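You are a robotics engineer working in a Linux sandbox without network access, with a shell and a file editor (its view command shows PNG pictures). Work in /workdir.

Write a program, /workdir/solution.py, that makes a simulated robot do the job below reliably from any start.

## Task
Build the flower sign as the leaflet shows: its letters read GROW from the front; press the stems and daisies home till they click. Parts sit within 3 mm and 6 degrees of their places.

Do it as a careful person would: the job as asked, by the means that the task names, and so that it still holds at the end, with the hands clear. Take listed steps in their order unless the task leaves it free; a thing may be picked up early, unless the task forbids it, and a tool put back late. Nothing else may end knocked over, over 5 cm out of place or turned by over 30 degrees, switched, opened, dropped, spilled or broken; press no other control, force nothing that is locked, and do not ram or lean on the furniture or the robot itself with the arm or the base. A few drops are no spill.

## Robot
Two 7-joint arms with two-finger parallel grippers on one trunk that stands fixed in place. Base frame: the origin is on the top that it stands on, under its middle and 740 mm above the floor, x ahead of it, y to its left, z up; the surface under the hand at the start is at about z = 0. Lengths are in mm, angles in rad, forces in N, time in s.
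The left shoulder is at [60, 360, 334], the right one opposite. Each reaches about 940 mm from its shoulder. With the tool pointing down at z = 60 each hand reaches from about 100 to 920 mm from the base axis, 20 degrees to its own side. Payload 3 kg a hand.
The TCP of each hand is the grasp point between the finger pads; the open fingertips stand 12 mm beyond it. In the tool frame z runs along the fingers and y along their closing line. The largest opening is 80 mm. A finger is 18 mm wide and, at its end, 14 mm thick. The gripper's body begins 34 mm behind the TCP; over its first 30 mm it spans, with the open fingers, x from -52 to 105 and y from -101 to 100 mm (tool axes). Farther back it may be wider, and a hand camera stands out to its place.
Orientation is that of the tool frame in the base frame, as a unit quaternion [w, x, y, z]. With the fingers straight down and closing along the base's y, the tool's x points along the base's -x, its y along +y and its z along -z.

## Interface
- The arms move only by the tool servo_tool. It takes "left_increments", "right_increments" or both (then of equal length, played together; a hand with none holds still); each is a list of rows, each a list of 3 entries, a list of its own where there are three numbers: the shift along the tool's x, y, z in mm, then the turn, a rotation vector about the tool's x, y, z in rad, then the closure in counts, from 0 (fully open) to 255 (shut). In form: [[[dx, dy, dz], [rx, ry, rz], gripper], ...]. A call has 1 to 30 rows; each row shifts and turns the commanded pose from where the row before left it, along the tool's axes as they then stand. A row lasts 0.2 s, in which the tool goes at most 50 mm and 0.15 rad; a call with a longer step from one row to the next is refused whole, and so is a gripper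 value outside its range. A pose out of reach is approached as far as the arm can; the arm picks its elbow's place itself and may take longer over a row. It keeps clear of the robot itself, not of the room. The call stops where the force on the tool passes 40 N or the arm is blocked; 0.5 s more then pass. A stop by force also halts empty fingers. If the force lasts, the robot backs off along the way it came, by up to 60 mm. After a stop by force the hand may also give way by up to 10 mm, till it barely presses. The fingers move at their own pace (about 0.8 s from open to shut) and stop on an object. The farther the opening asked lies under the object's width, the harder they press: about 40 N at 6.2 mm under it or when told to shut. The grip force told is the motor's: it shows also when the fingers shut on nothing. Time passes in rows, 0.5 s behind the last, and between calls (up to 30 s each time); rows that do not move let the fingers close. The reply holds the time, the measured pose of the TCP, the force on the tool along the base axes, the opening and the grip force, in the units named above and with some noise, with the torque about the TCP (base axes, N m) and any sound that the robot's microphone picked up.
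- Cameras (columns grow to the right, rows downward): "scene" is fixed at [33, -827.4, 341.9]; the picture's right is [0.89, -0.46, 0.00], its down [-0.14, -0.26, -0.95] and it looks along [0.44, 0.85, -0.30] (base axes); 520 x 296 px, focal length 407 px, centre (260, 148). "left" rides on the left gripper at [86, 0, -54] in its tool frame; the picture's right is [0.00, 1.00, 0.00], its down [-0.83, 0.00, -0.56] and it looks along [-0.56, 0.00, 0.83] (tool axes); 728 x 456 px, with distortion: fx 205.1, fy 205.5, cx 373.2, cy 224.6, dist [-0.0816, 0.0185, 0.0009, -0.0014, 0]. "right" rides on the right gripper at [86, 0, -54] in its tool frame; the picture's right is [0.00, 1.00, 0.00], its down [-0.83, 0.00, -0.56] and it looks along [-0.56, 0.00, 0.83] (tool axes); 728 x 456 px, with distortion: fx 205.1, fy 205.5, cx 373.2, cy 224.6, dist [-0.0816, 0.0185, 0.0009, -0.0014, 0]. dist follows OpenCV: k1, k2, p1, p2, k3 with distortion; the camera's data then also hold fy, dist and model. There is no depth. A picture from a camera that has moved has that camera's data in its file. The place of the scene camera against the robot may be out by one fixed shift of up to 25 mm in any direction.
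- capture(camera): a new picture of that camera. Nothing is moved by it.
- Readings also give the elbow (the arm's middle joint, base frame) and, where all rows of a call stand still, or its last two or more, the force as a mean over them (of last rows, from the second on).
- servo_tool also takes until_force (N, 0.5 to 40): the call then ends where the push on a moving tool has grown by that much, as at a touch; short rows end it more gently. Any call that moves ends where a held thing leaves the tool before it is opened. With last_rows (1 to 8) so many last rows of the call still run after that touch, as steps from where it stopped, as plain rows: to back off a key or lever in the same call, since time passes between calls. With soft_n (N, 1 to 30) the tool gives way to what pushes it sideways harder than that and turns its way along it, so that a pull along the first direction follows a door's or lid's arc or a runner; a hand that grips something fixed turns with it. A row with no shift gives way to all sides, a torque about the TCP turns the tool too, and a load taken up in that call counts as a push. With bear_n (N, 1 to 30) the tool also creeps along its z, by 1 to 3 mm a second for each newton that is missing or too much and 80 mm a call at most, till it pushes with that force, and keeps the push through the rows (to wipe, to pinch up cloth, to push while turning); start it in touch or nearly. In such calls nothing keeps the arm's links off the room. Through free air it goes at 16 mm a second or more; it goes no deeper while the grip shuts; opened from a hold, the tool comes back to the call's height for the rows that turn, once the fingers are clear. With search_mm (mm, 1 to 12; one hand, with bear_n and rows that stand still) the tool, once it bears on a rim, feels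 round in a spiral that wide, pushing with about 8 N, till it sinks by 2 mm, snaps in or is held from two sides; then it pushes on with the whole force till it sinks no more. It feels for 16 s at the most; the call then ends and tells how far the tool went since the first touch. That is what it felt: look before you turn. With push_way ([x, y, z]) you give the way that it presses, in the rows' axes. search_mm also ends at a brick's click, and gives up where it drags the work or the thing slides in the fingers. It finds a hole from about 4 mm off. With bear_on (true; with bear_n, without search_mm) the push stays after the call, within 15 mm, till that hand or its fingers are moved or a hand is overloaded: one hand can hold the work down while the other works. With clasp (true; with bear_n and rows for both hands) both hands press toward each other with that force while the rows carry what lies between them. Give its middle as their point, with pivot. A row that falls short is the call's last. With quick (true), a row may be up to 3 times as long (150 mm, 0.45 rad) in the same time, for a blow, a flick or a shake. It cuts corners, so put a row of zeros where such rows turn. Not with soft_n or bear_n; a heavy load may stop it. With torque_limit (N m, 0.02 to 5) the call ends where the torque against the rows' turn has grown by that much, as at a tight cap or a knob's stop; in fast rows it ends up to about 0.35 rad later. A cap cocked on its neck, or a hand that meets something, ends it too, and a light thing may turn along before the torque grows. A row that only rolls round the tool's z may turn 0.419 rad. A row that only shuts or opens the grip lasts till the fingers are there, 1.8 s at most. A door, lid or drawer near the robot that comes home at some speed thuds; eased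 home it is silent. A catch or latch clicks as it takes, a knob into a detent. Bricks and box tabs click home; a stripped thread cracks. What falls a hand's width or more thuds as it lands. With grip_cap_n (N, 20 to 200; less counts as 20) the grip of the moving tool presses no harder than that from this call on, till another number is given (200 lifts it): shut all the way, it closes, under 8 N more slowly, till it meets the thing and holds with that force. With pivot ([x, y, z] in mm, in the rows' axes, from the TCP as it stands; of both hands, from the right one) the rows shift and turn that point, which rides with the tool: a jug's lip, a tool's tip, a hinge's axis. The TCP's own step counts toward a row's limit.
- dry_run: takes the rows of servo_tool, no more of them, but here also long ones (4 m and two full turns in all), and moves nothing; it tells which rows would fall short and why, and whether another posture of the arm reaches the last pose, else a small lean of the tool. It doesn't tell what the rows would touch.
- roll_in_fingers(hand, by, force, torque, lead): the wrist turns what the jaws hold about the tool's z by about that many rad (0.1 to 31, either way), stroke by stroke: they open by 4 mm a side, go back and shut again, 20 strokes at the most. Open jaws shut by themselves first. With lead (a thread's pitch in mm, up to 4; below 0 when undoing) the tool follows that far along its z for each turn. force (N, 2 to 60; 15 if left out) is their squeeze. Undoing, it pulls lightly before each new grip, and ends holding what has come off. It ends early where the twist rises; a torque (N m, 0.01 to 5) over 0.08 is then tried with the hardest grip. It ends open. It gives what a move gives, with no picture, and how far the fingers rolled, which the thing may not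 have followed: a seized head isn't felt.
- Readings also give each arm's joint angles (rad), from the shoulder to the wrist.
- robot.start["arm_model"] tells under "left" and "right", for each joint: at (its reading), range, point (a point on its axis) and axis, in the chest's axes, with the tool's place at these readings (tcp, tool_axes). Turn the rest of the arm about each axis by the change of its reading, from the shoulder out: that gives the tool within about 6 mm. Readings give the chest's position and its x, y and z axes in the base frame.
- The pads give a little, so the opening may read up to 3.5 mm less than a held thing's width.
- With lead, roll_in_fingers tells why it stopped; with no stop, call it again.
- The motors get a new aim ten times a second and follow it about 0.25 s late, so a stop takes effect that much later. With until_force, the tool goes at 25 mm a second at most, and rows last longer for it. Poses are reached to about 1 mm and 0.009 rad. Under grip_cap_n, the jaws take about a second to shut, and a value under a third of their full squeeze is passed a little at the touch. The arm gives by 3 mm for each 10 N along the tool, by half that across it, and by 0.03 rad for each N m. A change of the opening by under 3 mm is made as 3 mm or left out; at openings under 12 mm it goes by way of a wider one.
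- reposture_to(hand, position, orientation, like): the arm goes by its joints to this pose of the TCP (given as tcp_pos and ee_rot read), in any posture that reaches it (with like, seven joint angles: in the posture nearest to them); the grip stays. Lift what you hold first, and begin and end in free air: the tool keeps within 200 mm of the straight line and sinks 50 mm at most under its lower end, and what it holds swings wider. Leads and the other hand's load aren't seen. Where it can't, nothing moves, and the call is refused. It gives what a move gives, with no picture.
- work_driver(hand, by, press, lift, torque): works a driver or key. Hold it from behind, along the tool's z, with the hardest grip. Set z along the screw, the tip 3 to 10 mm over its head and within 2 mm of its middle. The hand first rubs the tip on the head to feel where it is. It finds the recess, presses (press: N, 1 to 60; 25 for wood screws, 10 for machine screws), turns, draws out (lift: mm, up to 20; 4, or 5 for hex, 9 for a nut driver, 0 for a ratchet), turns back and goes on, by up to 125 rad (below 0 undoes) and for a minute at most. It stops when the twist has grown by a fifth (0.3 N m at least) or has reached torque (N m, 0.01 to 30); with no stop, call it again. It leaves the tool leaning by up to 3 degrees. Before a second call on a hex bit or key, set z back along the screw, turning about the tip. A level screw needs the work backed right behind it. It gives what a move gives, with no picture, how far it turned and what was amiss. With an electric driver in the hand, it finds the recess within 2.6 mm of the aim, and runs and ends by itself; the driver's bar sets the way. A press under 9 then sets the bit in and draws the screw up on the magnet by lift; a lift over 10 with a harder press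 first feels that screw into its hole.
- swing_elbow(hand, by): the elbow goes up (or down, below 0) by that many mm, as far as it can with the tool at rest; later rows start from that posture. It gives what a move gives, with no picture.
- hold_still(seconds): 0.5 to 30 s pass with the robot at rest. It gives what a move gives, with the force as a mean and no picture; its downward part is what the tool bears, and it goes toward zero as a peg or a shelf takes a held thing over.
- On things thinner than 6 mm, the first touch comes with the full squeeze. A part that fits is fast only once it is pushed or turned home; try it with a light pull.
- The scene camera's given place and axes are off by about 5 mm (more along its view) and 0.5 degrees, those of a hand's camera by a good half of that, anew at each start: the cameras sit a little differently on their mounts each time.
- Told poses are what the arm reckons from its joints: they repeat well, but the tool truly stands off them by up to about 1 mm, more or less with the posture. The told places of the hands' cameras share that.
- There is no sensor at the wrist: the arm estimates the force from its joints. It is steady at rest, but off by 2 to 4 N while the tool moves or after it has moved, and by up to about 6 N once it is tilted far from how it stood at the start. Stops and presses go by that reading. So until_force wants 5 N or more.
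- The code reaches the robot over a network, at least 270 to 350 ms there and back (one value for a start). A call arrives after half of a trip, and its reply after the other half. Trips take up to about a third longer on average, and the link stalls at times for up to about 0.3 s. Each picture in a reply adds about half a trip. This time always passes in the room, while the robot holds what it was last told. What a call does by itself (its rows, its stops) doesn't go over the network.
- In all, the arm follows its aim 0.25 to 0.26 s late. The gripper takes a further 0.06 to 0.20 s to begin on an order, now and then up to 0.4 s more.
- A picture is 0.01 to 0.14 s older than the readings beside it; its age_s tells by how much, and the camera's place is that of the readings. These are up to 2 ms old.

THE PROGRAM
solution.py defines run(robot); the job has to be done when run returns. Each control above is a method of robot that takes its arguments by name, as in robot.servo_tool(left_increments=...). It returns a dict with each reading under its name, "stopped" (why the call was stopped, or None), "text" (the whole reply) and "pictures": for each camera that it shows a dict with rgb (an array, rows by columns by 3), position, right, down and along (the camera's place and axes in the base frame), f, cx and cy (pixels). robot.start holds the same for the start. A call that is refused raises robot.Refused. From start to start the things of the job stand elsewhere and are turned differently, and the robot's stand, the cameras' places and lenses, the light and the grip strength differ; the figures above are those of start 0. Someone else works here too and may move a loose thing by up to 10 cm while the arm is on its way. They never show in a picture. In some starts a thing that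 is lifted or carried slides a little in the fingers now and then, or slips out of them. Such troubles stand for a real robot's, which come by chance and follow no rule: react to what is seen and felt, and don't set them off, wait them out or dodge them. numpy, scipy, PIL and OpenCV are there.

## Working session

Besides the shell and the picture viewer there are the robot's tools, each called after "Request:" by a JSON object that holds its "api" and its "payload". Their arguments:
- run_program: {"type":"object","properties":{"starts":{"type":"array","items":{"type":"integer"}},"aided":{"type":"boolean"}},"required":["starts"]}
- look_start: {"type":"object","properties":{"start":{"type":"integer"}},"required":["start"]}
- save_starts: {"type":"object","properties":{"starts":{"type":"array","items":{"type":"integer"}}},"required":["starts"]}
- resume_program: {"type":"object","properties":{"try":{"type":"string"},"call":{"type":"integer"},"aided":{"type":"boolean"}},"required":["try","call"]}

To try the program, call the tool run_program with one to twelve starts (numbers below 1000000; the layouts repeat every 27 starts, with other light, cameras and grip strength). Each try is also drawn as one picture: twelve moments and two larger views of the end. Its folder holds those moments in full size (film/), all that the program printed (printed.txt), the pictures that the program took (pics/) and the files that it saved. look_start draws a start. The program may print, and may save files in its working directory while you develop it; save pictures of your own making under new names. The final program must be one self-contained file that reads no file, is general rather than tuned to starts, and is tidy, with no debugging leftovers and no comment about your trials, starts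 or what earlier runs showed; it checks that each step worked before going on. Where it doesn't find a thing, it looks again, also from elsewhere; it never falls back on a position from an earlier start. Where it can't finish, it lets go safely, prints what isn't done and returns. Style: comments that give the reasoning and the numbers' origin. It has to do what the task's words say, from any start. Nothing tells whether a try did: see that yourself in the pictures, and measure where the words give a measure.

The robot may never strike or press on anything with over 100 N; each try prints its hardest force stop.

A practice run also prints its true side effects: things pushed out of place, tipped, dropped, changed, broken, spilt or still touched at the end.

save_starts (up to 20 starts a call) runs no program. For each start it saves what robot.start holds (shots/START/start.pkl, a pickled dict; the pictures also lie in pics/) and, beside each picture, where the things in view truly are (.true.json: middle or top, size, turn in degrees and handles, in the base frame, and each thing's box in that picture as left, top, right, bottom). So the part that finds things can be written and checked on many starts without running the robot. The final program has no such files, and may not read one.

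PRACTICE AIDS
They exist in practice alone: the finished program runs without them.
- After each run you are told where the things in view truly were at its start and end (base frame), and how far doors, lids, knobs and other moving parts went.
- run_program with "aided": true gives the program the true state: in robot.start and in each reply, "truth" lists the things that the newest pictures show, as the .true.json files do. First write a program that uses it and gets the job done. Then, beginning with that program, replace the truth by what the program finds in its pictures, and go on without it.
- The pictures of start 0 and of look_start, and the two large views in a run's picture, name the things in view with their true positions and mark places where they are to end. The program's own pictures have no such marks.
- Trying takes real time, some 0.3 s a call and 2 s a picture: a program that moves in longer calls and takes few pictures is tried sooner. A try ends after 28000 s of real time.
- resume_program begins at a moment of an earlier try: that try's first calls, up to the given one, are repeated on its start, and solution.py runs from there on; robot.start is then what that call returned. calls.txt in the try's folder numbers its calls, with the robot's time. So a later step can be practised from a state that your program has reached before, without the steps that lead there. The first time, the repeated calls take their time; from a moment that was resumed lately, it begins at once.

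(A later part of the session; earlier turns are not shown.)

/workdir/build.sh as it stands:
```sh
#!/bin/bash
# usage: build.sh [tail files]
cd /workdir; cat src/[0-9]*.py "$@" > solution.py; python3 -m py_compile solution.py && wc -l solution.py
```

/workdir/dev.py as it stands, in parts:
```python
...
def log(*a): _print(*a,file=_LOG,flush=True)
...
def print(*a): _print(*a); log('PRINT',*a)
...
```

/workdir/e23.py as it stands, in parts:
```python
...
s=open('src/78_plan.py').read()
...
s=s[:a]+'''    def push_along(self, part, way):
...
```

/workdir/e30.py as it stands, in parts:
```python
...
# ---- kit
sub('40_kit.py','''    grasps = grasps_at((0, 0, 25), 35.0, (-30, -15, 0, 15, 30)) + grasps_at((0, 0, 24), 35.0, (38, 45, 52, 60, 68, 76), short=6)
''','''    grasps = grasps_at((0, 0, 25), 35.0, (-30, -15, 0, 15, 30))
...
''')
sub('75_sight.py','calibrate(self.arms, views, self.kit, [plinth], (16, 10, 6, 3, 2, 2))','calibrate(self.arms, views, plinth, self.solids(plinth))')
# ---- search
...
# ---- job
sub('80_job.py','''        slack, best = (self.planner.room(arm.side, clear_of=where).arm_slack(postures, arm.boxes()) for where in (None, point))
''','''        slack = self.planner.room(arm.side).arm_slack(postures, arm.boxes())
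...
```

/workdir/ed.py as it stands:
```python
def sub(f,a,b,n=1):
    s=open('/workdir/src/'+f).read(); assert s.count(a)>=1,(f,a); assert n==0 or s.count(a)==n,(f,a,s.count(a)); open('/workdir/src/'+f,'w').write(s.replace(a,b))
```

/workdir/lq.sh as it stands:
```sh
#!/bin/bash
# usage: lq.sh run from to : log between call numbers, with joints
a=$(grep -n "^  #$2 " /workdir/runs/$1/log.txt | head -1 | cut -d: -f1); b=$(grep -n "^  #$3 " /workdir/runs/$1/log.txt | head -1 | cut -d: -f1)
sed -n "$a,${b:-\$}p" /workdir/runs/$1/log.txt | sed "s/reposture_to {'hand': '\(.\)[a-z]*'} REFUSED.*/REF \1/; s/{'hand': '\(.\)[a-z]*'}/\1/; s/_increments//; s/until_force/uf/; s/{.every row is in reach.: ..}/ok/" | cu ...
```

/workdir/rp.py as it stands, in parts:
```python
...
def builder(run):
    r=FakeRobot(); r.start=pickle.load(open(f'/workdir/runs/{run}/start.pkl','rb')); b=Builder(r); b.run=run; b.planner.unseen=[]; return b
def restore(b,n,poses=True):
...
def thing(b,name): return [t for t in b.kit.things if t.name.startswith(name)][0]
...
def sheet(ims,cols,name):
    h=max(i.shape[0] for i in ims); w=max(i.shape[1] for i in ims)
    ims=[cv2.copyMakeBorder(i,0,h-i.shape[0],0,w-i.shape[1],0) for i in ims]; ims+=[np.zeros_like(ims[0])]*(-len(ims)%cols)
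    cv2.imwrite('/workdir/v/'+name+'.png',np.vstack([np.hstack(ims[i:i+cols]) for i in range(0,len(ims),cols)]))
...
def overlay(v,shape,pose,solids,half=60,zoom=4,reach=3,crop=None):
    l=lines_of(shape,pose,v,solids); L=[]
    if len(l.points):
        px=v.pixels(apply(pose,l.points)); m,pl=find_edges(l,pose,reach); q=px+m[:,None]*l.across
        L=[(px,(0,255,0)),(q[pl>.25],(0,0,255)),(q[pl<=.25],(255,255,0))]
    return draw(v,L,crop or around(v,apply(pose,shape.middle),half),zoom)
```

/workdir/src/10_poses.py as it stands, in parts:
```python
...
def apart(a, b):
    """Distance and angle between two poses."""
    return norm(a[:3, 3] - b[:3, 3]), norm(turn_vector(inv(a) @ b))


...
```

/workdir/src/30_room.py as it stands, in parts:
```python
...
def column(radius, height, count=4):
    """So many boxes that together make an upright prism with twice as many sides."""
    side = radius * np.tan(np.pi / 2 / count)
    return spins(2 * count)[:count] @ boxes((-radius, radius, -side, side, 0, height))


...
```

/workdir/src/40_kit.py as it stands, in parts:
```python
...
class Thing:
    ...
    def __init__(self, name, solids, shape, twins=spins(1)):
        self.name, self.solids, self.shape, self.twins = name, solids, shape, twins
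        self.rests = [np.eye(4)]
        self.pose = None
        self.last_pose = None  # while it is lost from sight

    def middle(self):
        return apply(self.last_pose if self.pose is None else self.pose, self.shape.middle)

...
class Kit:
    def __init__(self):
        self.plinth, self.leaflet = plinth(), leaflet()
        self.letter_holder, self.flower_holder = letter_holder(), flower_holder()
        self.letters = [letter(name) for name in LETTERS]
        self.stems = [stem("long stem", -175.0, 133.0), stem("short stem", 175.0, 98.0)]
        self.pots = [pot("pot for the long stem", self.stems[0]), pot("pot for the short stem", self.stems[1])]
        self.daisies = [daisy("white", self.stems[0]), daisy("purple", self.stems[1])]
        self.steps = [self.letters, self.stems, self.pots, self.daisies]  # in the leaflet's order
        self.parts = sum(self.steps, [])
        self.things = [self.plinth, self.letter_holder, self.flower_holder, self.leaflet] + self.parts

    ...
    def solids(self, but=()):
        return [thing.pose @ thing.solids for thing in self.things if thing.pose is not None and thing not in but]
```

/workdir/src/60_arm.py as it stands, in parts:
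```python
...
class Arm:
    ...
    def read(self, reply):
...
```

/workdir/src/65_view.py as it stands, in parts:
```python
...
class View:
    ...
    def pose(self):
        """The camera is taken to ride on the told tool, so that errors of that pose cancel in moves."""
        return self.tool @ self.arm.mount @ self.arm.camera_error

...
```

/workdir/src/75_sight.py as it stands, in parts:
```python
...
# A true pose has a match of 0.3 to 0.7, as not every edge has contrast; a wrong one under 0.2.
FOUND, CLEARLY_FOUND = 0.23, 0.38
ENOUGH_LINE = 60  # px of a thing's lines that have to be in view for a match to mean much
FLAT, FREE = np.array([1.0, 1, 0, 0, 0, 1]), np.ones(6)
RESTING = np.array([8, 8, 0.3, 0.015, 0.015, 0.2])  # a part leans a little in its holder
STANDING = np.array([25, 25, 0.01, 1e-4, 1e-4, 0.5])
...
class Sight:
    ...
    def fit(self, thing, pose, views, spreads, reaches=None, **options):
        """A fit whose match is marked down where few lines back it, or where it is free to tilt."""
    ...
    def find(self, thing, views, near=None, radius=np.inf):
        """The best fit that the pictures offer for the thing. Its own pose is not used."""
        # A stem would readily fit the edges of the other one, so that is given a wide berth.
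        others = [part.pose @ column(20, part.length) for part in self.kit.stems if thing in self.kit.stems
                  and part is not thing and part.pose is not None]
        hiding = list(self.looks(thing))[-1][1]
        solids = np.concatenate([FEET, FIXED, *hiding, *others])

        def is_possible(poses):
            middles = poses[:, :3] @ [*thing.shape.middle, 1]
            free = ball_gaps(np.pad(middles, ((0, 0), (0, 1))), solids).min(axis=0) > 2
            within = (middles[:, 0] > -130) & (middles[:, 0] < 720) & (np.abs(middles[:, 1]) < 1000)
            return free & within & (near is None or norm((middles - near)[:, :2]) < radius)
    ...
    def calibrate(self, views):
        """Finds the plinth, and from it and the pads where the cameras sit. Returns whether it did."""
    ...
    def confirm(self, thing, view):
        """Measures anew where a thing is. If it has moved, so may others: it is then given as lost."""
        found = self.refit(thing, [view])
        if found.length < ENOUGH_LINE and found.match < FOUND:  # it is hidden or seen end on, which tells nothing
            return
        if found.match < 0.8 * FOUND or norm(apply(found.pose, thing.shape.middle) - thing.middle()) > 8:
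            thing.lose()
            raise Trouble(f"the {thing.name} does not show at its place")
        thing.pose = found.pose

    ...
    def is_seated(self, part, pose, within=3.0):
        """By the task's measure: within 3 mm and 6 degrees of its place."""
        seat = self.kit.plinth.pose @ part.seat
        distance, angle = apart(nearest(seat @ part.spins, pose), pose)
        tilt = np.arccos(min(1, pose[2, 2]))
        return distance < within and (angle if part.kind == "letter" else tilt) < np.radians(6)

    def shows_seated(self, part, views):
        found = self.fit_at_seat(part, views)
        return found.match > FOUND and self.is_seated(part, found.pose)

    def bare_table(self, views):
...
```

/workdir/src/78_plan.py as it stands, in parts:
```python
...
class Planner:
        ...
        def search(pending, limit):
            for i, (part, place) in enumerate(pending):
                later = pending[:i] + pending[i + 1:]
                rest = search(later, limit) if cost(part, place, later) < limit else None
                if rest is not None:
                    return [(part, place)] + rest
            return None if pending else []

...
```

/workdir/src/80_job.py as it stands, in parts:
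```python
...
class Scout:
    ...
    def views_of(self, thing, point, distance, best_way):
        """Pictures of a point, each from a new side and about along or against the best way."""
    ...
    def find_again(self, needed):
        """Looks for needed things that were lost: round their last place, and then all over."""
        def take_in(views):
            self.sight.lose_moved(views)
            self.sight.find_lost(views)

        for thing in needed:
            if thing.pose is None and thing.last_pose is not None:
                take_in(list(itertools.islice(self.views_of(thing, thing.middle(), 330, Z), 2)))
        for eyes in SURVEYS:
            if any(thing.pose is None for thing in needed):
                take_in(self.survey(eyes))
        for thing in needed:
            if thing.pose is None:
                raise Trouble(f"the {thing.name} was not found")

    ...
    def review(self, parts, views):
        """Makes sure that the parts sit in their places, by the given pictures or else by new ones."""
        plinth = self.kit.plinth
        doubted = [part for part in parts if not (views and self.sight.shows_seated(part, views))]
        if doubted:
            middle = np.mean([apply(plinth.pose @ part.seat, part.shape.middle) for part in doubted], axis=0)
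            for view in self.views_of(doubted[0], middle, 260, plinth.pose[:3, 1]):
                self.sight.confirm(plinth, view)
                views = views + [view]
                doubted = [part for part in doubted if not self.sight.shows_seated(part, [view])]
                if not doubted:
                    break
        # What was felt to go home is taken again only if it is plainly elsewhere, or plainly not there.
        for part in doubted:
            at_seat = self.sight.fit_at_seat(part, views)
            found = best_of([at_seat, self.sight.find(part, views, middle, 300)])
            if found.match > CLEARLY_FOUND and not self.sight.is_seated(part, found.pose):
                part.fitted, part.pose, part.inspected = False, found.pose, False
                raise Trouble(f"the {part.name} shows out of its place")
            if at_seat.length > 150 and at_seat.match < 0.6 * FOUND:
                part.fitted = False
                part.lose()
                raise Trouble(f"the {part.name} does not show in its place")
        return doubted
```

```bash
cd /workdir && for r in 171:'PRINT Setback: the short stem does' 177:'PRINT Setback: the pot for the long stem does' 182:'PRINT Setback: the pot for the short' 164:'PRINT Setback'; do n=${r%%:*}; echo "--- $n"; grep -B9 -A42 "${r#*:}" runs/034_start$n/log.txt | grep -v "repos\|dry\|servo" | cut -c1-140; done
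```

```text
--- 171
   seat long stem m 0.67 n 73 [-0.   0.3 -0.  -0.4  0.   0.3] True
=== DONE
=== TAKE short stem r15 cost 0.8  real 1296
   station 0.4 opening +9 [ 0.36 -0.1   0.14  2.68  0.13  0.84  0.22]
  #240 view048 right
   refit short stem m 0.01 n 85 moved [-0.5 -0.1  0. ] 
PRINT Setback: the short stem does not show at its place
  #245 view049 right
  #248 view050 right
   refit plinth m 0.43 n 353 moved [-0.3  0.3  0. ] 
   refit letter holder m 0.55 n 271 moved [0.  0.2 0. ] 
   refit flower holder m 0.49 n 302 moved [ 0.4  0.5 -0. ] 
   refit leaflet m 0.37 n 410 moved [0.3 3.8 0. ] 
   refit pot for the long stem m 0.40 n 150 moved [-0.6  0.9 -0. ] 
   refit pot for the short stem m 0.42 n 134 moved [-0.9  2.6 -0. ] 
   refit white daisy m 0.43 n 161 moved [ 0.3  1.2 -0. ] 
   refit purple daisy m 0.36 n 180 moved [ 0.8  1.  -0. ] 
   find short stem m 0.43 n 91 1.1s [ 360. -123.    8.] 
   seat short stem m 0.02 n 97 [-0.   0.   0.1 -0.1  0.2 -0. ] True
ORDER ['short stem'] 0s
=== TAKE short stem r0 cost 0.5  real 1330
   station 0.3 opening +9 [ 0.36 -0.14  0.33  2.78  0.09  0.49 -2.54]
  #253 view051 right
   refit short stem m 0.48 n 103 moved [-2.1 -1.9  0. ] 
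  #257 view052 right
   refit short stem m 0.62 n 154 moved [1.4 0.2 0. ] 
  #260 view053 right
   refit short stem m 0.64 n 169 moved [-0.3 -0.1  0.1] 
=== PUT short stem seat
   station 0.2 opening +9 [ 0.97  0.48  0.13  1.88 -0.08  0.79 -2.59]
  #266 view054 right
   hold short stem True m [0.6 0.6] foot moved [ 0.2 -0.1 -0.1] pitch 0.6 
   refit plinth m 0.46 n 136 moved [-0.4  0.8 -0. ] 
   here plinth m 0.51 [-0.38  0.82 -0.04  0.    0.04 -0.05]
--- 177
  #330 view057 left
   refit pot for the long stem m 0.73 n 152 moved [1.4 1.  0. ] 
  #334 view058 left
   refit pot for the long stem m 0.01 n 217 moved [-1.1 -0.4 -0. ] 
PRINT Setback: the pot for the long stem does not show at its place
  #339 view059 left
  #342 view060 left
   refit plinth m 0.39 n 779 moved [0.3 0.8 0. ] 
   refit letter holder m 0.56 n 296 moved [0.9 2.3 0. ] 
   refit flower holder m 0.00 n 0 moved [0. 0. 0.] 
   refit leaflet m 0.37 n 255 moved [4.  4.4 0. ] 
   refit pot for the short stem m 0.43 n 168 moved [0.2 3.6 0. ] 
   refit white daisy m 0.00 n 0 moved [0. 0. 0.] 
   refit purple daisy m 0.00 n 0 moved [0. 0. 0.] 
   find pot for the long stem m 0.47 n 157 1.5s [-40. 190.  -0.] 
   seat pot for the long stem m 0.02 n 109 [ 0.1  0.1 -0.1 -0.   0.   0. ] True
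ORDER ['pot for the long stem', 'pot for the short stem'] 17s
=== TAKE pot for the long stem l45 cost 2.3  real 1946
   station 1.1 opening +9 [ 0.47 -0.2   1.77  2.73  0.07  1.16 -0.24]
   way 4 stops 4s
   way 2 stops 2s
  #350 view061 left
   refit pot for the long stem m 0.56 n 147 moved [ 1.  -0.7  0. ] 
  #354 view062 left
   refit pot for the long stem m 0.69 n 217 moved [-0.2 -0.2  0.1] 
  #357 view063 left
   refit pot for the long stem m 0.70 n 223 moved [-0.1  0.1  0.1] 
=== PUT pot for the long stem seat
   station 1.3 opening +5 [-0.45 -0.11  0.07  2.58  0.09  1.46  0.06]
   way 4 stops 5s
--- 182
  #350 view063 right
   refit pot for the short stem m 0.63 n 153 moved [2.5 0.2 0. ] 
  #354 view064 right
   refit pot for the short stem m 0.01 n 177 moved [-2.6  1.1  0. ] 
PRINT Setback: the pot for the short stem does not show at its place
  #359 view065 right
  #362 view066 right
   refit plinth m 0.40 n 270 moved [ 0.5  0.2 -0. ] 
   refit letter holder m 0.00 n 0 moved [0. 0. 0.] 
   refit flower holder m 0.38 n 323 moved [ 1.5  0.2 -0. ] 
   refit leaflet m 0.00 n 0 moved [0. 0. 0.] 
   refit white daisy m 0.54 n 148 moved [ 0.9  0.3 -0.1] 
   refit purple daisy m 0.42 n 203 moved [ 1.7  0.7 -0.1] 
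   find pot for the short stem m 0.46 n 166 1.7s [ 64. 189.  -0.] 
   seat pot for the short stem m 0.02 n 188 [-0.   0.2 -0.  -0.1  0.   0. ] True
ORDER ['pot for the short stem'] 2s
=== TAKE pot for the short stem r45 cost 2.0  real 1740
   station 1.2 opening +9 [1.1  0.3  0.43 2.39 1.98 0.38 0.55]
   way 2 stops 2s
  #367 view067 right
   refit pot for the short stem m 0.71 n 149 moved [ 0.5 -0.4  0. ] 
  #371 view068 right
   refit pot for the short stem m 0.76 n 219 moved [ 0.3 -0.5  0.1] 
  #374 view069 right
   refit pot for the short stem m 0.76 n 223 moved [-0.1 -0.1  0.1] 
=== PUT pot for the short stem seat
   station 0.8 opening +9 [0.9  0.05 0.32 2.57 2.11 0.37 0.65]
  #380 view070 right
   hold pot for the short stem True m [0.67 0.67] foot moved [ 0.5 -0.   0.6] pitch -0.1 
   refit plinth m 0.65 n 122 moved [ 0.1  0.1 -0. ] 
  #384 view071 right
--- 164
  #276 view053 right
   refit pot for the long stem m 0.83 n 221 moved [0.2 0.3 0.1] 
  #279 view054 right
   refit pot for the long stem m 0.84 n 223 moved [-0.1 -0.   0.1] 
PRINT Setback: the pot for the long stem slipped out of the fingers
  #289 view055 right
  #292 view056 right
   refit plinth m 0.40 n 312 moved [ 0.3 -0.  -0. ] 
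   refit letter holder m 0.57 n 258 moved [ 0.2  0.1 -0. ] 
   refit flower holder m 0.51 n 227 moved [ 0.5 -0.  -0. ] 
   refit leaflet m 0.48 n 299 moved [1.2 1.7 0. ] 
   refit pot for the short stem m 0.52 n 70 moved [0.6 1.1 0. ] 
   refit white daisy m 0.64 n 76 moved [ 1.1  0.5 -0. ] 
   refit purple daisy m 0.49 n 180 moved [ 1.1  0.1 -0. ] 
   find pot for the long stem m 0.46 n 97 0.9s [119.  49.  13.] 
   seat pot for the long stem m 0.02 n 96 [ 0.1 -0.  -0.   0.   0.   0. ] True
INSPECT pot for the long stem
  #295 view057 right
  #299 view058 right
   find pot for the long stem m 0.64 n 260 1.2s [104.  56.   0.] 
   inspected pot for the long stem [0.36 0.28 0.64 0.64 0.64 0.35 0.37 0.31 0.27 0.36 0.37 0.32] 
ORDER ['pot for the long stem', 'pot for the short stem'] 1s
=== TAKE pot for the long stem r45 cost 3.1  real 1414
   station 1.5 opening +9 [ 1.21  0.49  0.2   1.99 -0.05  1.44  0.09]
  #305 view059 right
   refit pot for the long stem m 0.76 n 153 moved [-0.1  0.3  0. ] 
  #309 view060 right
   refit pot for the long stem m 0.83 n 222 moved [0.2 0.3 0.1] 
  #312 view061 right
   refit pot for the long stem m 0.83 n 223 moved [ 0.  -0.1  0.1] 
```

```bash
cd /workdir && for r in runs/034_* runs/033_*; do echo "${r#runs/} find: $(grep -m2 'find W' $r/log.txt | awk '{printf "%s ",$4}') refit: $(grep 'refit W' $r/log.txt | head -3| awk '{printf "%s ",$4}') seat: $(grep 'seat W' $r/log.txt | head -7 | awk '{printf "%s ",$4}')"; done; cat > t91.py <<'EOF'
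exec(open('rp.py').read())
ims=[]
b=builder('034_start171'); v=restore(b,48); p=thing(b,'short'); ims.append(overlay(v,p.shape,p.pose,b.sight.solids(p),60,4))
b=builder('034_start187')
import re
L=open('runs/034_start187/log.txt').read().split('\n')
n=[int(re.search(r'view(\d+)',l).group(1)) for l in L[455:485] if 'view0' in l]; print(n)
for k in n[:2]:
    v=restore(b,k); p=thing(b,'W'); s=b.sight.solids(p); ims.append(overlay(v,p.shape,p.pose,s,60,4)); print(v.cast,v.brightness)
sheet(ims,3,'a')
EOF
timeout 100 python3 t91.py
```

```text
034_start162 find: 0.46  refit: 0.51 0.50 0.51  seat: 0.55 0.23 0.23 0.25 0.25 
034_start163 find: 0.38  refit: 0.59 0.53 0.60  seat: 0.58 0.42 0.42 0.40 0.39 
034_start164 find: 0.28  refit: 0.39 0.41 0.38  seat: 0.49 0.17 0.25 0.17 0.27 0.27 0.15 
034_start167 find: 0.39  refit: 0.46 0.55 0.57  seat: 0.48 0.26 0.29 0.27 0.24 
034_start170 find: 0.44  refit: 0.43 0.49 0.44  seat: 0.34 0.37 0.47 0.46 0.43 
034_start171 find: 0.48  refit: 0.63 0.57 0.51  seat: 0.63 0.42 0.31 0.31 0.34 
034_start177 find: 0.36  refit: 0.38 0.47 0.42  seat: 0.52 0.19 0.29 0.31 0.21 0.31 0.31 
034_start179 find: 0.41  refit: 0.22 0.57 0.30  seat: 0.47 0.24 0.26 0.40 0.26 
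034_start180 find: 0.38  refit: 0.47 0.46 0.41  seat: 0.55 0.23 0.29 0.22 0.50 0.32 
034_start182 find: 0.44  refit: 0.53 0.51 0.50  seat: 0.52 0.33 0.25 0.24 0.22 0.33 
034_start186 find: 0.32  refit: 0.42 0.44 0.33  seat: 0.49 0.44 0.41 0.49 0.47 
034_start187 find: 0.39 0.10  refit: 0.42 0.50 0.52  seat: 0.43 0.28 0.19 0.21 0.20 0.22 0.20 
033_start111 find: 0.48  refit: 0.46 0.53 0.50  seat: 0.61 0.31 0.30 0.23 0.35 0.25 
033_start115 find: 0.44  refit: 0.58 0.57 0.61  seat: 0.62 0.51 0.43 0.42 0.46 
033_start119 find: 0.41  refit: 0.49 0.52 0.43  seat: 0.64 0.21 0.28 0.21 0.28 0.26 0.20 
033_start122 find: 0.40  refit: 0.58 0.64 0.58  seat: 0.19 0.32 0.31 0.33 0.26 0.31 
033_start139 find: 0.30 0.44  refit: 0.46 0.47 0.47  seat: 0.02 0.30 0.34 0.24 0.23 0.24 
033_start141 find: 0.42 0.47  refit: 0.46 0.44 0.42  seat: 0.02 0.39 0.33 0.33 0.33 0.36 
033_start143 find: 0.38  refit: 0.36 0.36 0.39  seat: 0.27 
033_start144 find: 0.34  refit: 0.29 0.26 0.32  seat: 0.52 0.34 0.33 0.36 0.33 
033_start147 find: 0.44  refit: 0.55 0.58 0.62  seat: 0.70 0.46 
033_start148 find: 0.49  refit: 0.56 0.57 0.59  seat: 0.65 0.35 0.37 0.45 0.40 
033_start152 find: 0.41 0.38  refit: 0.21 0.25 0.57  seat: 0.00 0.01 
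033_start155 find: 0.33 0.48  refit: 0.30 0.46 0.51  seat: 0.01 0.00 0.49 0.19 0.37 0.21 0.36 
[60, 61, 62, 63]
[ 0.1  -0.07] 139.0
[ 0.08 -0.06] 117.0
```

View /workdir/v/a.png

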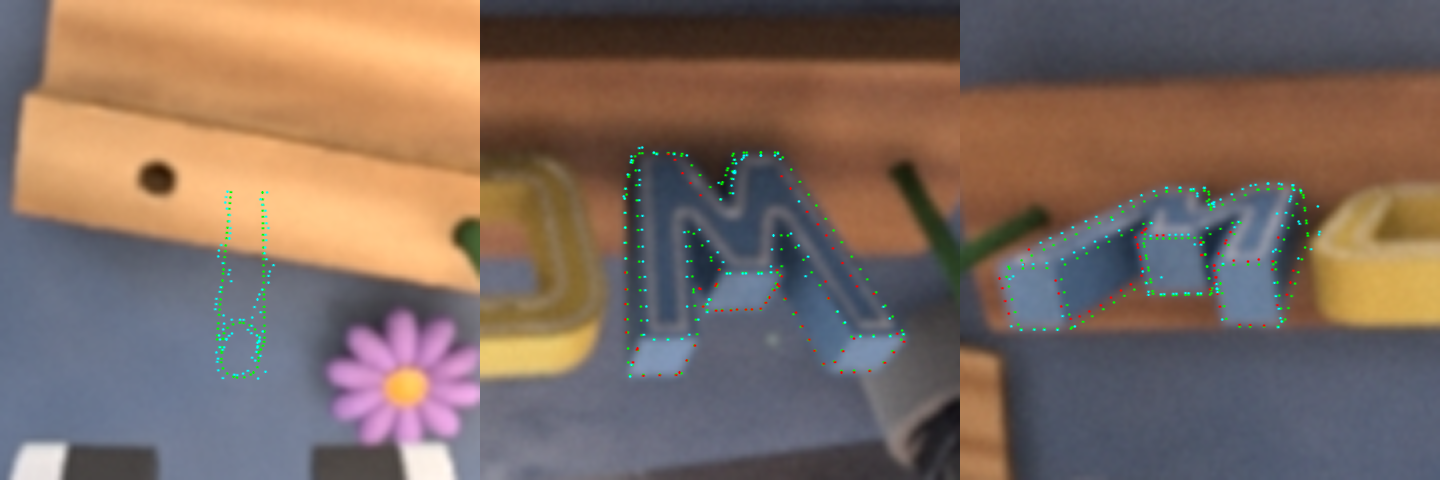

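```bash
cd /workdir && sed -n 1,56p runs/034_start171/log.txt | grep "find\|OVERV\|view" | cut -c1-150; sed -n 292,345p runs/034_start171/log.txt | grep "refit\|view\|===" | cut -c1-150; for r in runs/034_*; do echo "${r#runs/} $(sed -n '1,/OVERVIEW/p' $r/log.txt | grep ' find ' | sed 's/ *find \(.\)[a-zA-Z ]* m \([0-9.]*\).*/\1\2/' | tr '\n' ' ')"; done
```

```text
  #7 view000 left
  #10 view001 left
  #13 view002 left
  #20 view003 right
  #23 view004 right
  #26 view005 right
   find plinth m 0.41 n 1079 4.7s [175. 191.   0.] 
   find leaflet m 0.42 n 890 3.4s [558. 220.   0.] 
   find G m 0.46 n 527 0.6s [397. 349.  21.] 
   find R m 0.44 n 719 0.6s [327. 342.  21.] 
   find O m 0.44 n 485 1.0s [315. 436.  21.] 
   find long stem m 0.44 n 343 0.9s [ 360. -205.    8.] 
   find short stem m 0.36 n 119 2.2s [ 359. -183.    8.] 
   find letter holder m 0.42 n 574 3.1s [355. 394.   0.] 
   find flower holder m 0.55 n 765 1.8s [ 319. -166.    0.] 
   find W m 0.48 n 434 0.4s [385. 442.  21.] 
   find pot for the long stem m 0.42 n 328 1.5s [ 144. -249.    0.] 
   find pot for the short stem m 0.42 n 261 1.0s [154.   1.   0.] 
   find white daisy m 0.54 n 286 0.9s [395. -29.  -0.] 
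   find purple daisy m 0.39 n 330 1.8s [ 410. -129.    0.] 
OVERVIEW 105s missing [] bare 318 cam [array([ 1.1,  1. , -5.6, -0.4,  0.1, -0.2]), array([ 2.5,  0.5,  8.2, -0.1, -0. ,  0.2])]
  #30 view006 right
  #35 view007 right
=== TAKE long stem r15 cost 1.2  real 1190
  #210 view042 right
   refit long stem m 0.48 n 59 moved [ 0.8  0.2 -0. ] 
  #214 view043 right
   refit long stem m 0.56 n 152 moved [-0.1  0.6 -0. ] 
  #217 view044 right
   refit long stem m 0.63 n 185 moved [-0.3 -0.   0.1] 
=== PUT long stem seat
  #224 view045 right
   refit plinth m 0.29 n 147 moved [ 0.2  0.9 -0. ] 
  #228 view046 right
   refit plinth m 0.53 n 122 moved [-0.  -0.8  0. ] 
  #235 view047 right
=== DONE
=== TAKE short stem r15 cost 0.8  real 1296
  #240 view048 right
   refit short stem m 0.01 n 85 moved [-0.5 -0.1  0. ] 
034_start162 p0.48 l0.41 G0.56 R0.46 O0.46 l0.45 s0.38 l0.38 f0.54 W0.46 p0.43 p0.42 w0.53 p0.43 
034_start163 p0.49 l0.49 G0.48 R0.46 O0.42 l0.45 s0.36 l0.35 f0.56 W0.38 p0.52 p0.48 w0.57 p0.42 
034_start164 p0.31 l0.40 G0.39 R0.47 O0.44 l0.52 s0.37 l0.39 f0.52 W0.28 p0.44 p0.40 w0.56 p0.44 
034_start167 p0.26 l0.44 G0.52 R0.51 O0.41 l0.50 s0.38 l0.41 f0.56 W0.39 p0.44 p0.40 w0.57 p0.44 
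034_start170 p0.34 l0.44 G0.51 R0.50 O0.45 l0.48 s0.39 l0.46 f0.52 W0.44 p0.50 p0.44 w0.63 p0.48 
034_start171 p0.41 l0.42 G0.46 R0.44 O0.44 l0.44 s0.36 l0.42 f0.55 W0.48 p0.42 p0.42 w0.54 p0.39 
034_start177 p0.41 l0.47 G0.41 R0.43 O0.32 l0.39 s0.36 l0.42 f0.44 W0.36 p0.40 p0.39 w0.41 p0.37 
034_start179 p0.42 l0.46 G0.48 R0.47 O0.35 l0.47 s0.38 l0.47 f0.48 W0.41 p0.47 p0.42 w0.34 p0.45 
034_start180 p0.44 l0.43 G0.44 R0.44 O0.38 l0.39 s0.31 l0.36 f0.49 W0.38 p0.42 p0.41 w0.53 p0.43 
034_start182 p0.32 l0.47 G0.47 R0.52 O0.41 l0.41 s0.40 l0.48 f0.55 W0.44 p0.45 p0.44 w0.57 p0.43 
034_start186 p0.58 l0.32 G0.48 R0.44 O0.35 l0.46 s0.39 l0.43 f0.56 W0.32 p0.47 p0.45 w0.55 p0.45 
034_start187 p0.32 l0.46 G0.47 R0.48 O0.37 l0.37 s0.33 l0.43 f0.44 W0.39 p0.40 p0.40 w0.53 p0.40 
```

```bash
cd /workdir && ./lq.sh 034_start171 305 345 260 | grep -v "refit\|view\|here\|hold" | sed 's/ F \[[^]]*\]//; s/  */ /g' | cut -c1-250 | head -60
```

```text
 #305 645.8 servo {'left': 2, 'uf': 12} [158.6 0.2 27.8] w 44.1 0.0 q [ 1.24 0.47 -0.14 2.38 0.75 1.03 0.22] 
 #308 648.8 servo {'left': 1} [158.7 0.1 27.8] w 32.8 30.0 q [ 1.24 0.47 -0.14 2.38 0.74 1.03 0.22] 
 #309 650.8 servo {'left': 6} [188.1 0.1 73.6] w 32.8 29.6 q [ 1.2 0.37 -0.18 2.37 0.64 1.13 0.27] 
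=== PUT pot for the long stem seat
 station 2.8 opening +9 [ 1.82 -0.45 0.48 2.89 -0.31 1.28 -0.55]
 #310 655.2 repos l [263.1 232.1 521.2] w 32.8 30.0 q [ 1.68 -0.55 -0.66 2.02 -0.3 2.51 -0.18] dq 0.08 
 #311 658.0 repos l [-169.8 270. 526. ] w 32.8 30.6 q [ 2.05 -0.82 0.46 2.16 0.12 2.04 0.25] dq 0.06 
 #312 660.8 repos l [-187.6 636.9 212.8] w 32.8 29.8 q [ 2.46 -1. 1.56 2.32 0.49 1.53 0.71] dq 0.03 
 #313 662.8 repos l [-235.1 312.3 284.2] w 32.8 29.9 q [ 2.14 -0.75 1.03 2.6 0.11 1.41 0.06] dq 0.01 
 #314 664.7 repos l [ -9.3 149.6 200.4] w 32.8 30.1 q [ 1.82 -0.45 0.49 2.89 -0.31 1.28 -0.55] dq 0.00 
=== PUT pot for the long stem seat
 station 4.9 opening +9 [ 0.1 0.67 2.13 2.82 -0.79 1.67 -0.04]
 #318 668.2 servo {'left': 2} [ -9. 150.1 200.5] w 32.8 29.8 q [ 1.82 -0.45 0.49 2.9 -0.3 1.28 -0.55] 
 #319 671.2 repos l [ -9.3 150. 270.3] w 32.8 29.8 q [ 1.83 -0.64 0.47 2.83 -0.26 1.49 -0.7 ] dq 0.02 
 #320 REF l
 #321 673.4 repos l [-42.7 172.4 226.3] w 32.8 29.7 q [ 1.49 -0.23 1.02 2.68 -0.32 1.65 -0.21] dq 0.01 
 #322 REF l
 #323 675.1 repos l [-76. 193.5 213.7] w 32.8 29.8 q [ 1.28 -0.03 1.35 2.61 -0.35 1.73 0.04] dq 0.04 
 #324 676.6 repos l [-117.1 214.7 221.3] w 32.8 30.3 q [ 1.15 0.16 1.58 2.54 -0.37 1.8 0.29] dq 0.01 
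 #325 679.4 repos l [-132.7 219.9 518.7] w 32.8 29.6 q [ 0.41 0.97 2.74 2.25 -0.47 2.11 1.26] dq 0.03 
 #326 682.2 repos l [ -9.3 149.7 200.4] w 32.8 29.5 q [ 0.11 0.68 2.11 2.82 -0.8 1.68 -0.03] dq 0.01 
=== PUT pot for the long stem ('spot', None, array([200., 800., 0.]))
 station 0.9 opening +9 [-1.24 0.35 0.18 2.44 -1.4 0.86 -0.49]
 #330 685.7 servo {'left': 2} [ -9.6 149.6 200.6] w 32.8 29.9 q [ 0.11 0.68 2.11 2.82 -0.8 1.68 -0.03] 
 way 9 stops 5s
 #331 693.2 repos l [-242.1 217.7 328.6] w 32.8 30.0 q [ 0.86 0.62 2.44 2.65 -1.1 1.84 0.47] dq 0.00 
 #332 695.5 repos l [-270.2 550.8 501.6] w 32.8 30.3 q [ 1.66 0.58 2.72 2.49 -1.43 2.04 0.98] dq 0.06 
 #333 698.1 repos l [-351.8 137.5 845. ] w 32.8 29.9 q [ 0.94 0.19 2.36 1.51 -1.88 2.04 0.29] dq 0.00 
 #334 REF l
 #335 REF l
 #336 700.1 repos l [-250.7 71. 933.6] w 32.8 30.2 q [ 0.81 0.1 2.22 1.26 -2. 2.05 0.12] dq 0.04 
 #337 REF l
 #338 701.6 repos l [-191.3 62.1 974.3] w 32.8 30.1 q [ 0.74 0.05 2.14 1.13 -2.05 2.05 0.04] dq 0.05 
 #339 REF l
=== PUT pot for the long stem ('spot', None, array([200., 800., 0.]))
 station 1.1 opening +9 [-0.83 0.3 -0.35 2.52 -2.23 0.48 -0.27]
 #341 REF l
 #342 705.6 repos l [ -63.2 113.7 1116. ] w 32.8 30.1 q [ 0.62 -0.08 1.93 0.68 -2.05 1.7 -0.16] dq 0.06 
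 #343 707.4 repos l [ 7.6 340.6 1203.9] w 32.8 30.2 q [ 0.61 -0.24 1.48 0.23 -1.9 1.33 -0.34] dq 0.12 
 #344 709.9 repos l [ 287.9 294.7 1154.3] w 32.8 29.9 q [-0.13 -0.26 0.62 1. -2.11 1.47 -0.32] dq 0.01 
 #345 711.7 repos l [ 327.5 610.8 1052.6] w 32.8 29.7 q [-0.49 -0.28 0.14 1.4 -2.16 1.53 -0.29] dq 0.00 
```

```bash
cd /workdir && grep -h "dry" runs/034_*/log.txt | grep -v "every row is in reach" | cut -c1-420; grep -c REFUSED runs/034_*/log.txt | tr '\n' ' '; for r in runs/034_*; do python3 - $r <<'EOF'
import sys,re
L=open(sys.argv[1]+'/log.txt').read().split('\n'); out=[]; name=''
for l in L:
    if l.startswith('=== PUT'): name=l[8:16]
    if l.startswith('=== DONE'): name=''
    m=re.search(r'repos .*?\[\s*(\S+)\s+(\S+)\s+(\S+?)\s*\] F',l)
    if m and name:
        x,y,z=map(float,m.groups())
        if z>520 or x<-100 or abs(y)>820 or x>700: out.append('%s(%d,%d,%d)'%(name[:5],x,y,z))
print(sys.argv[1][-3:],' '.join(out))
EOF
done; ./lq.sh 034_start171 355 385 260 | grep  "repos\|station\|===" | sed 's/ F \[[^]]*\]//; s/  */ /g' | cut -c1-150
```

```text
  #296 dry l {'left hand would fall short': "row 3, 4 (row 3: the arm would meet the robot's body; short by 8.0 mm and 0.035 rad; no clear posture reaches the last pose from here; it does with the tool turned by [0.0, 0.384, -0.367] rad about the base axes)"}
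  #317 dry l {'left hand would fall short': "row 12, 13 (row 12: the arm would meet the robot's body; short by 14.0 mm and 0.0 rad; no clear posture reaches the last pose from here; it does with the tool turned by [0.175, 0.035, 0.192] rad about the base axes)"}
  #329 dry l {'left hand would fall short': "row 10, 11, 12 (row 10: the arm would meet the robot's body; short by 6.0 mm and 0.0 rad; no clear posture reaches the last pose from here; it does with the tool turned by [0.175, 0.035, 0.192] rad about the base axes)"}
  #340 dry l {'left hand would fall short': "row 5 (row 5: the arm would meet the robot's body; short by 4.0 mm and 0.017 rad; no clear posture reaches the last pose from here; it does with the tool turned by [0.035, 0.0, -0.262] rad about the base axes)"}
  #88 dry l {'left hand would fall short': "row 2 (row 2: the arm would meet the robot's body; short by 4.0 mm and 0.0 rad; another posture of the arm reaches the last pose)"}
runs/034_start162/log.txt:3 runs/034_start163/log.txt:10 runs/034_start164/log.txt:1 runs/034_start167/log.txt:0 runs/034_start170/log.txt:4 runs/034_start171/log.txt:11 runs/034_start177/log.txt:15 runs/034_start179/log.txt:0 runs/034_start180/log.txt:3 runs/034_start182/log.txt:9 runs/034_start186/log.txt:5 runs/034_start187/log.txt:3 162 W sea(519,44,524) long (300,150,1025) long (449,5,528) pot f(213,-80,1024)
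163 W sea(443,762,530)
164 R sea(275,427,600) pot f(179,87,567) white(328,188,1024)
167 pot f(267,118,1025)
170 R sea(108,-227,684) G sea(519,359,566) G sea(368,262,993) G sea(-139,425,1196) G sea(-507,849,900) G sea(-520,1019,617) G sea(-428,1094,326) G sea(-647,850,700) G sea(-651,243,842) G sea(-338,-202,581) G sea(-173,-196,522) W sea(519,360,566) long (-212,-226,304) long (-174,-214,256) long (-103,-164,191) long (-103,-164,261) long (-284,-243,212) long (-364,-657,205) long (74,-1008,393) long (581,-684,685) long (758,-321,492) long (47,124,624) long (52,-140,571) long (-230,-247,600) long (-155,-115,217) pot f(717,-111,644) pot f(318,182,552) pot f(78,110,599) pot f(-51,-71,625) pot f(-106,-159,200) white(720,-171,361) white(276,281,660) white(-139,-118,491) white(-104,-161,200)
171 G sea(78,41,1024) long (-33,55,1024) pot f(263,232,521) pot f(-169,270,526) pot f(-187,636,212) pot f(-235,312,284) pot f(-117,214,221) pot f(-132,219,518) pot f(-242,217,328) pot f(-270,550,501) pot f(-351,137,845) pot f(-250,71,933) pot f(-191,62,974) pot f(-63,113,1116) pot f(7,340,1203) pot f(287,294,1154) pot f(327,610,1052) pot f(32,857,876) pot f(206,995,471) pot f(157,943,272) pot f(-386,640,286) pot f(-228,304,361) white(-35,55,1024)
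177 G sea(60,111,565) R sea(571,395,531) long (214,-100,591) pot f(-154,201,242) pot f(-191,132,386) pot f(-261,141,449) pot f(-183,298,887) pot f(265,191,1070) pot f(561,335,579)
179 pot f(311,36,564) pot f(523,341,570) purpl(321,-177,1025)
180 G ('s(428,494,565) G sea(516,302,723) G sea(471,337,766) O sea(252,837,340)
182 G ('s(325,750,526) R sea(260,836,396) pot f(498,172,625)
186 
187 R ('s(616,456,531) long (367,443,1024)
=== DONE
=== TAKE pot for the long stem l60 cost 4.0 real 1717
 station 1.3 opening +9 [-0.85 0.33 -0.22 2.6 -2.27 0.85 -0.14]
 #358 745.3 repos l [201.3 794.8 142.1] w 42.8 0.0 q [-0.73 0.09 -0.37 2.67 -2.19 0.76 -0.34] dq 0.11 
 #359 746.7 repos l [201.5 794.7 72.3] w 42.8 0.0 q [-0.82 0.33 -0.24 2.6 -2.27 0.84 -0.14] dq 0.03 
=== PUT pot for the long stem seat
 station 2.6 opening +9 [-1.94 0.48 -1.92 2.79 -0.2 1.38 -0.63]
 #372 763.5 repos l [157.9 943.1 272.1] w 32.8 29.4 q [-0.96 0.07 -0.42 2.31 -2.2 0.46 -0.25] dq 0.11 
 #373 765.8 repos l [-386.9 640.2 286.1] w 32.8 30.0 q [-1.2 0.35 -1.06 2.29 -1.25 1.25 0.18] dq 0.02 
 #374 768.9 repos l [-228.1 304.2 361. ] w 32.8 29.8 q [-1.51 0.67 -1.62 2.25 -0.27 2.02 0.59] dq 0.01 
 #375 771.5 repos l [-10.4 149.1 199.9] w 32.8 29.7 q [-1.94 0.47 -1.92 2.79 -0.2 1.38 -0.63] dq 0.01 
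```

```bash
cd /workdir && cat > e31.py <<'EOF'
from ed import sub
sub('75_sight.py','''        # A stem would readily fit the edges of the other one, so that is given a wide berth.
        others = [part.pose @ column(20, part.length) for part in self.kit.stems if thing in self.kit.stems
''','''        # A stem would readily fit the edges of the other one, so that is given a wide berth: the widest
        # while they are untouched, as their holes in the holder are 80 mm apart.
        berth = 50 if thing.last_pose is None else 20
        others = [part.pose @ column(berth, part.length) for part in self.kit.stems if thing in self.kit.stems
''')
sub('75_sight.py','''        return found.match > FOUND and self.is_seated(part, found.pose)
''','''        return found.match > STILL_THERE and self.is_seated(part, found.pose)
''')
sub('75_sight.py','''FOUND, CLEARLY_FOUND = 0.23, 0.38
''','''FOUND, CLEARLY_FOUND = 0.23, 0.38
# At one given place there is no choice of edges to fit, so a thing that is not there has a match near 0.
STILL_THERE, NOT_THERE = 0.184, 0.09
''')
sub('75_sight.py','0.8 * FOUND','STILL_THERE',2)
sub('75_sight.py','0.184, 0.09','0.18, 0.09')
sub('80_job.py','at_seat.match < 0.6 * FOUND','at_seat.match < NOT_THERE')
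sub('40_kit.py','''        self.last_pose = None  # while it is lost from sight
''','''        self.last_pose = None  # while it is lost from sight
        self.holder = None  # what it comes in
''')
sub('40_kit.py','''        self.steps = [self.letters''','''        for part in self.letters + self.stems:
            part.holder = self.letter_holder if part.kind == "letter" else self.flower_holder
        self.steps = [self.letters''')
sub('80_job.py','''        """Looks for needed things that were lost: round their last place, and then all over."""''','''        """Looks for needed things that have no pose: round their last place or their holder, and then all over."""''')
sub('80_job.py','''            if thing.pose is None and thing.last_pose is not None:
                take_in(list(itertools.islice(self.views_of(thing, thing.middle(), 330, Z), 2)))
''','''            lead = thing.holder if thing.last_pose is None else thing
            if thing.pose is None and lead and (lead is thing or lead.pose is not None):
                take_in(list(itertools.islice(self.views_of(lead, lead.middle(), 330, Z), 2)))
''')
EOF
python3 e31.py && ./build.sh && for r in runs/034_*; do echo -n "$(sed -n '1,/OVERVIEW/p' $r/log.txt | grep -c ' view0') "; done; echo; grep -h " seat " runs/03[234]_*/log.txt | grep " m " | awk '{for(i=1;i<=NF;i++) if($i=="m"){m=$(i+1)}; if(m>0.06&&m<0.24&&$2!="W") print}' | cut -c1-110 | head -30
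cat > t92.py <<'EOF'
import sys
exec(open('rp.py').read())
for s in sys.argv[1].split(','):
    b=builder('034_start'+s)
    views=[restore(b,n,poses=False) for n in range(6)]
    for a in b.arms.values(): a.camera_error=np.eye(4)
    ok=b.sight.calibrate(views); p=b.kit.plinth
    ms=[round(b.sight.fit(p,p.pose@t,views,STANDING,(3,2)).match,2) for t in p.twins]
    out=[]
    for st in b.kit.stems:
        f=b.sight.find(st,views); st.pose=f.pose; out.append((round(f.match,2),f.pose[:2,3].round().tolist()))
    print(s,ok,np.array(ms),out,flush=True)
EOF
export OMP_NUM_THREADS=1; timeout 300 python3 t92.py 171,167,164,187 > a.txt 2>&1 & timeout 300 python3 t92.py 182,170,177,180 > b.txt 2>&1; wait; cat a.txt b.txt | sed 's/np.float64//g'
```

```text
2372 solution.py
6 6 6 6 6 6 6 6 6 6 6 6 
   seat pot for the long stem m 0.08 n 60 [-0.  -0.   0.1  0.  -0.   0. ] True
   seat long stem m 0.10 n 58 [ 0.1  0.4 -0.  -1.   0.1  0.2] True
   seat long stem m 0.15 n 180 [ 0.1  0.5  0.3 -0.3  0.   0.5] True
   seat long stem m 0.16 n 182 [ 0.2  0.8 -0.2 -1.5  0.4 -0.1] True
   seat long stem m 0.16 n 181 [ 0.1  1.4 -0.5 -2.5 -0.3  0.1] True
   seat long stem m 0.14 n 185 [ 0.3  1.6 -0.2 -1.9  0.3 -0.6] True
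   seat long stem m 0.14 n 185 [ 0.2  1.4 -0.1 -1.7  0.1 -0.5] True
   seat long stem m 0.16 n 181 [-0.   1.2 -0.6 -2.5 -0.2  0.2] True
   seat long stem m 0.12 n 187 [ 0.4  1.5 -0.1 -1.8  0.7 -0.7] True
   seat long stem m 0.14 n 189 [ 0.3  1.6 -0.2 -2.   0.4 -0.2] True
   seat long stem m 0.13 n 187 [ 0.1  1.5 -0.1 -1.9 -0.  -0.5] True
   seat long stem m 0.13 n 186 [ 0.4  1.7 -0.2 -1.9  0.6 -0.6] True
   seat long stem m 0.15 n 184 [ 0.2  1.1 -0.3 -2.2  0.8 -0.4] True
   seat long stem m 0.14 n 183 [ 0.4  1.4 -0.1 -1.8  0.8 -0.7] True
   seat long stem m 0.13 n 187 [ 0.3  1.8 -0.1 -2.   0.3 -0.8] True
   seat long stem m 0.14 n 188 [ 0.3  1.7 -0.2 -1.9  0.3 -0.6] True
   seat long stem m 0.13 n 187 [ 0.3  1.8 -0.  -2.1  0.1 -0.7] True
   seat long stem m 0.12 n 186 [ 0.4  1.7 -0.1 -2.1  0.6 -0.8] True
   seat long stem m 0.19 n 45 [-0.2  0.   0.  -0.3  0.  -0.1] True
   seat short stem m 0.19 n 17 [ 0.2 -0.3 -0.   0.4  0.2 -0. ] True
   seat purple daisy m 0.12 n 15 [ 0.1  0.2  0.3  0.   0.1 -0.9] True
   seat long stem m 0.16 n 37 [-0.   0.1 -0.  -0.1 -0.1 -0.2] True
   seat long stem m 0.23 n 49 [-0.2 -0.1 -0.   0.2  0.1  0. ] True
   seat short stem m 0.09 n 9 [-0.1 -0.1 -0.   0.1 -0.   0. ] True
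   seat long stem m 0.19 n 48 [ 0.2  0.3 -0.  -0.  -0.4  0.3] True
   seat long stem m 0.13 n 43 [ 0.   0.1 -0.  -0.3  0.1  0. ] True
171 True [0.62 0.48] [((0.19), [404.0, 333.0]), ((0.41), [360.0, -202.0])]
167 True [0.52 0.42] [((0.2), [342.0, 284.0]), ((0.4), [367.0, -442.0])]
164 True [0.52 0.4 ] [((0.52), [382.0, -282.0]), ((0.22), [469.0, 353.0])]
187 True [0.5  0.38] [((0.37), [265.0, -130.0]), ((0.26), [281.0, 627.0])]
182 True [0.53 0.4 ] [((0.23), [278.0, 588.0]), ((0.28), [272.0, 637.0])]
170 True [0.63 0.5 ] [((0.21), [179.0, -4.0]), ((0.36), [310.0, -633.0])]
177 True [0.47 0.35] [((0.18), [300.0, 598.0]), ((0.21), [287.0, 588.0])]
180 True [0.47 0.34] [((0.18), [297.0, 537.0]), ((0.3), [418.0, 48.0])]
```

```bash
cd /workdir && grep -l "seat long stem m 0.15 n 180" runs/*/log.txt; f=$(grep -l "seat long stem m 0.15 n 180" runs/*/log.txt|head -1); grep -B12 -A6 -m1 "seat long stem m 0.15 n 180" $f | grep -v "repos\|servo" | cut -c1-150; cat > t92.py <<'EOF'
import sys
exec(open('rp.py').read())
for s in sys.argv[1].split(','):
    b=builder('034_start'+s)
    views=[restore(b,n,poses=False) for n in range(6)]
    restore(b,6)
    for st in b.kit.stems: st.pose=None
    out=[]
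    for st in b.kit.stems:
        f=b.sight.find(st,views); st.pose=f.pose; out.append((float(round(f.match,2)),f.pose[:2,3].round().tolist()))
    print(s,out,flush=True)
EOF
export OMP_NUM_THREADS=1; timeout 300 python3 t92.py 171,167,164,187 > a.txt 2>&1 & timeout 300 python3 t92.py 182,170,177,180 > b.txt 2>&1; wait; cat a.txt b.txt
```

```text
runs/033_start147/log.txt
  #320 view057 left
   refit plinth m 0.55 n 291 moved [-0.5 -0.2 -0. ] err [-0.2 -0.3 -0. ] tilt 0.0/0 dyaw -0.4
   refit letter holder m 0.68 n 576 moved [-0.1  0.5 -0. ] err [ 0.2  0.4 -0.5] tilt 0.0/0 dyaw 0.1
   refit flower holder m 0.46 n 153 moved [ 0.1 -0.2  0. ] no truth
   refit leaflet m 0.56 n 340 moved [ 1.9 -3.2  0. ] err [ 1.7 -2.8  0. ] tilt 0.0/0 dyaw -0.7
   refit short stem m 0.63 n 190 moved [-0.3  1.3 -0. ] err [-0.2 -2.1  0. ] tilt 0.1/0
   refit pot for the long stem m 0.63 n 155 moved [-0.8 -0.7 -0. ] err [-0.7 -0.6  0. ] tilt 0.9/0
   refit pot for the short stem m 0.00 n 0 moved [0. 0. 0.] err [-1.6 -0.3  0.1] tilt 0.5/0
   refit white daisy m 0.10 n 10 moved [-1.4 -1.9  0. ] err [-2.1 -1.9  0.2] tilt 0.3/0
   refit purple daisy m 0.25 n 49 moved [ 0.2  0.6 -0. ] err [-0.5  0.3  0.2] tilt 0.2/0
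   find long stem m 0.57 n 195 1.0s [345. 427.   4.] err [ 0.1 -1.6  0. ] tilt 90.0/90
   seat long stem m 0.15 n 180 [ 0.1  0.5  0.3 -0.3  0.   0.5] True
INSPECT long stem
  #324 view058 left
   find long stem m 0.55 n 165 0.6s [344. 429.   4.] err [-0.4 -0.4  0. ] tilt 90.0/90
171 [(0.47, [360.0, -205.0]), (0.37, [360.0, -125.0])]
167 [(0.55, [368.0, -442.0]), (0.44, [367.0, -362.0])]
164 [(0.57, [383.0, -282.0]), (0.42, [368.0, -203.0])]
187 [(0.42, [266.0, -131.0]), (0.37, [298.0, -58.0])]
182 [(0.46, [414.0, -71.0]), (0.44, [428.0, 7.0])]
170 [(0.53, [310.0, -633.0]), (0.43, [307.0, -554.0])]
177 [(0.43, [377.0, -141.0]), (0.39, [413.0, -68.0])]
180 [(0.41, [421.0, -32.0]), (0.34, [418.0, 47.0])]
```

```bash
cd /workdir && python3 - <<'EOF'
from ed import sub
sub('75_sight.py','# At one given place there is no choice of edges to fit, so a thing that is not there has a match near 0.','# At one given place edges seldom agree by chance, so less will do there; an empty place is mostly near 0.')
EOF
./build.sh && cp -r src src_bak9 && cp solution.py sol_035.py && awk 'length>120' solution.py | wc -l; python3 - <<'EOF'
import ast,re
src=open('/workdir/solution.py').read(); t=ast.parse(src)
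names=set()
for n in ast.walk(t):
    if isinstance(n,(ast.FunctionDef,ast.ClassDef)): names.add(n.name)
for n in t.body:
    if isinstance(n,ast.Assign):
        for x in ast.walk(n.targets[0]):
            if isinstance(x,ast.Name): names.add(x.id)
    if isinstance(n,(ast.Import,ast.ImportFrom)):
        for a in n.names: names.add(a.asname or a.name)
for n in ast.walk(t):
    if isinstance(n,ast.Attribute) and isinstance(n.ctx,ast.Store): names.add(n.attr)
print('used once:',[n for n in names if len(re.findall(r'\b'+n+r'\b',src))<2])
EOF
```

```text
2372 solution.py
0
used once: []
```

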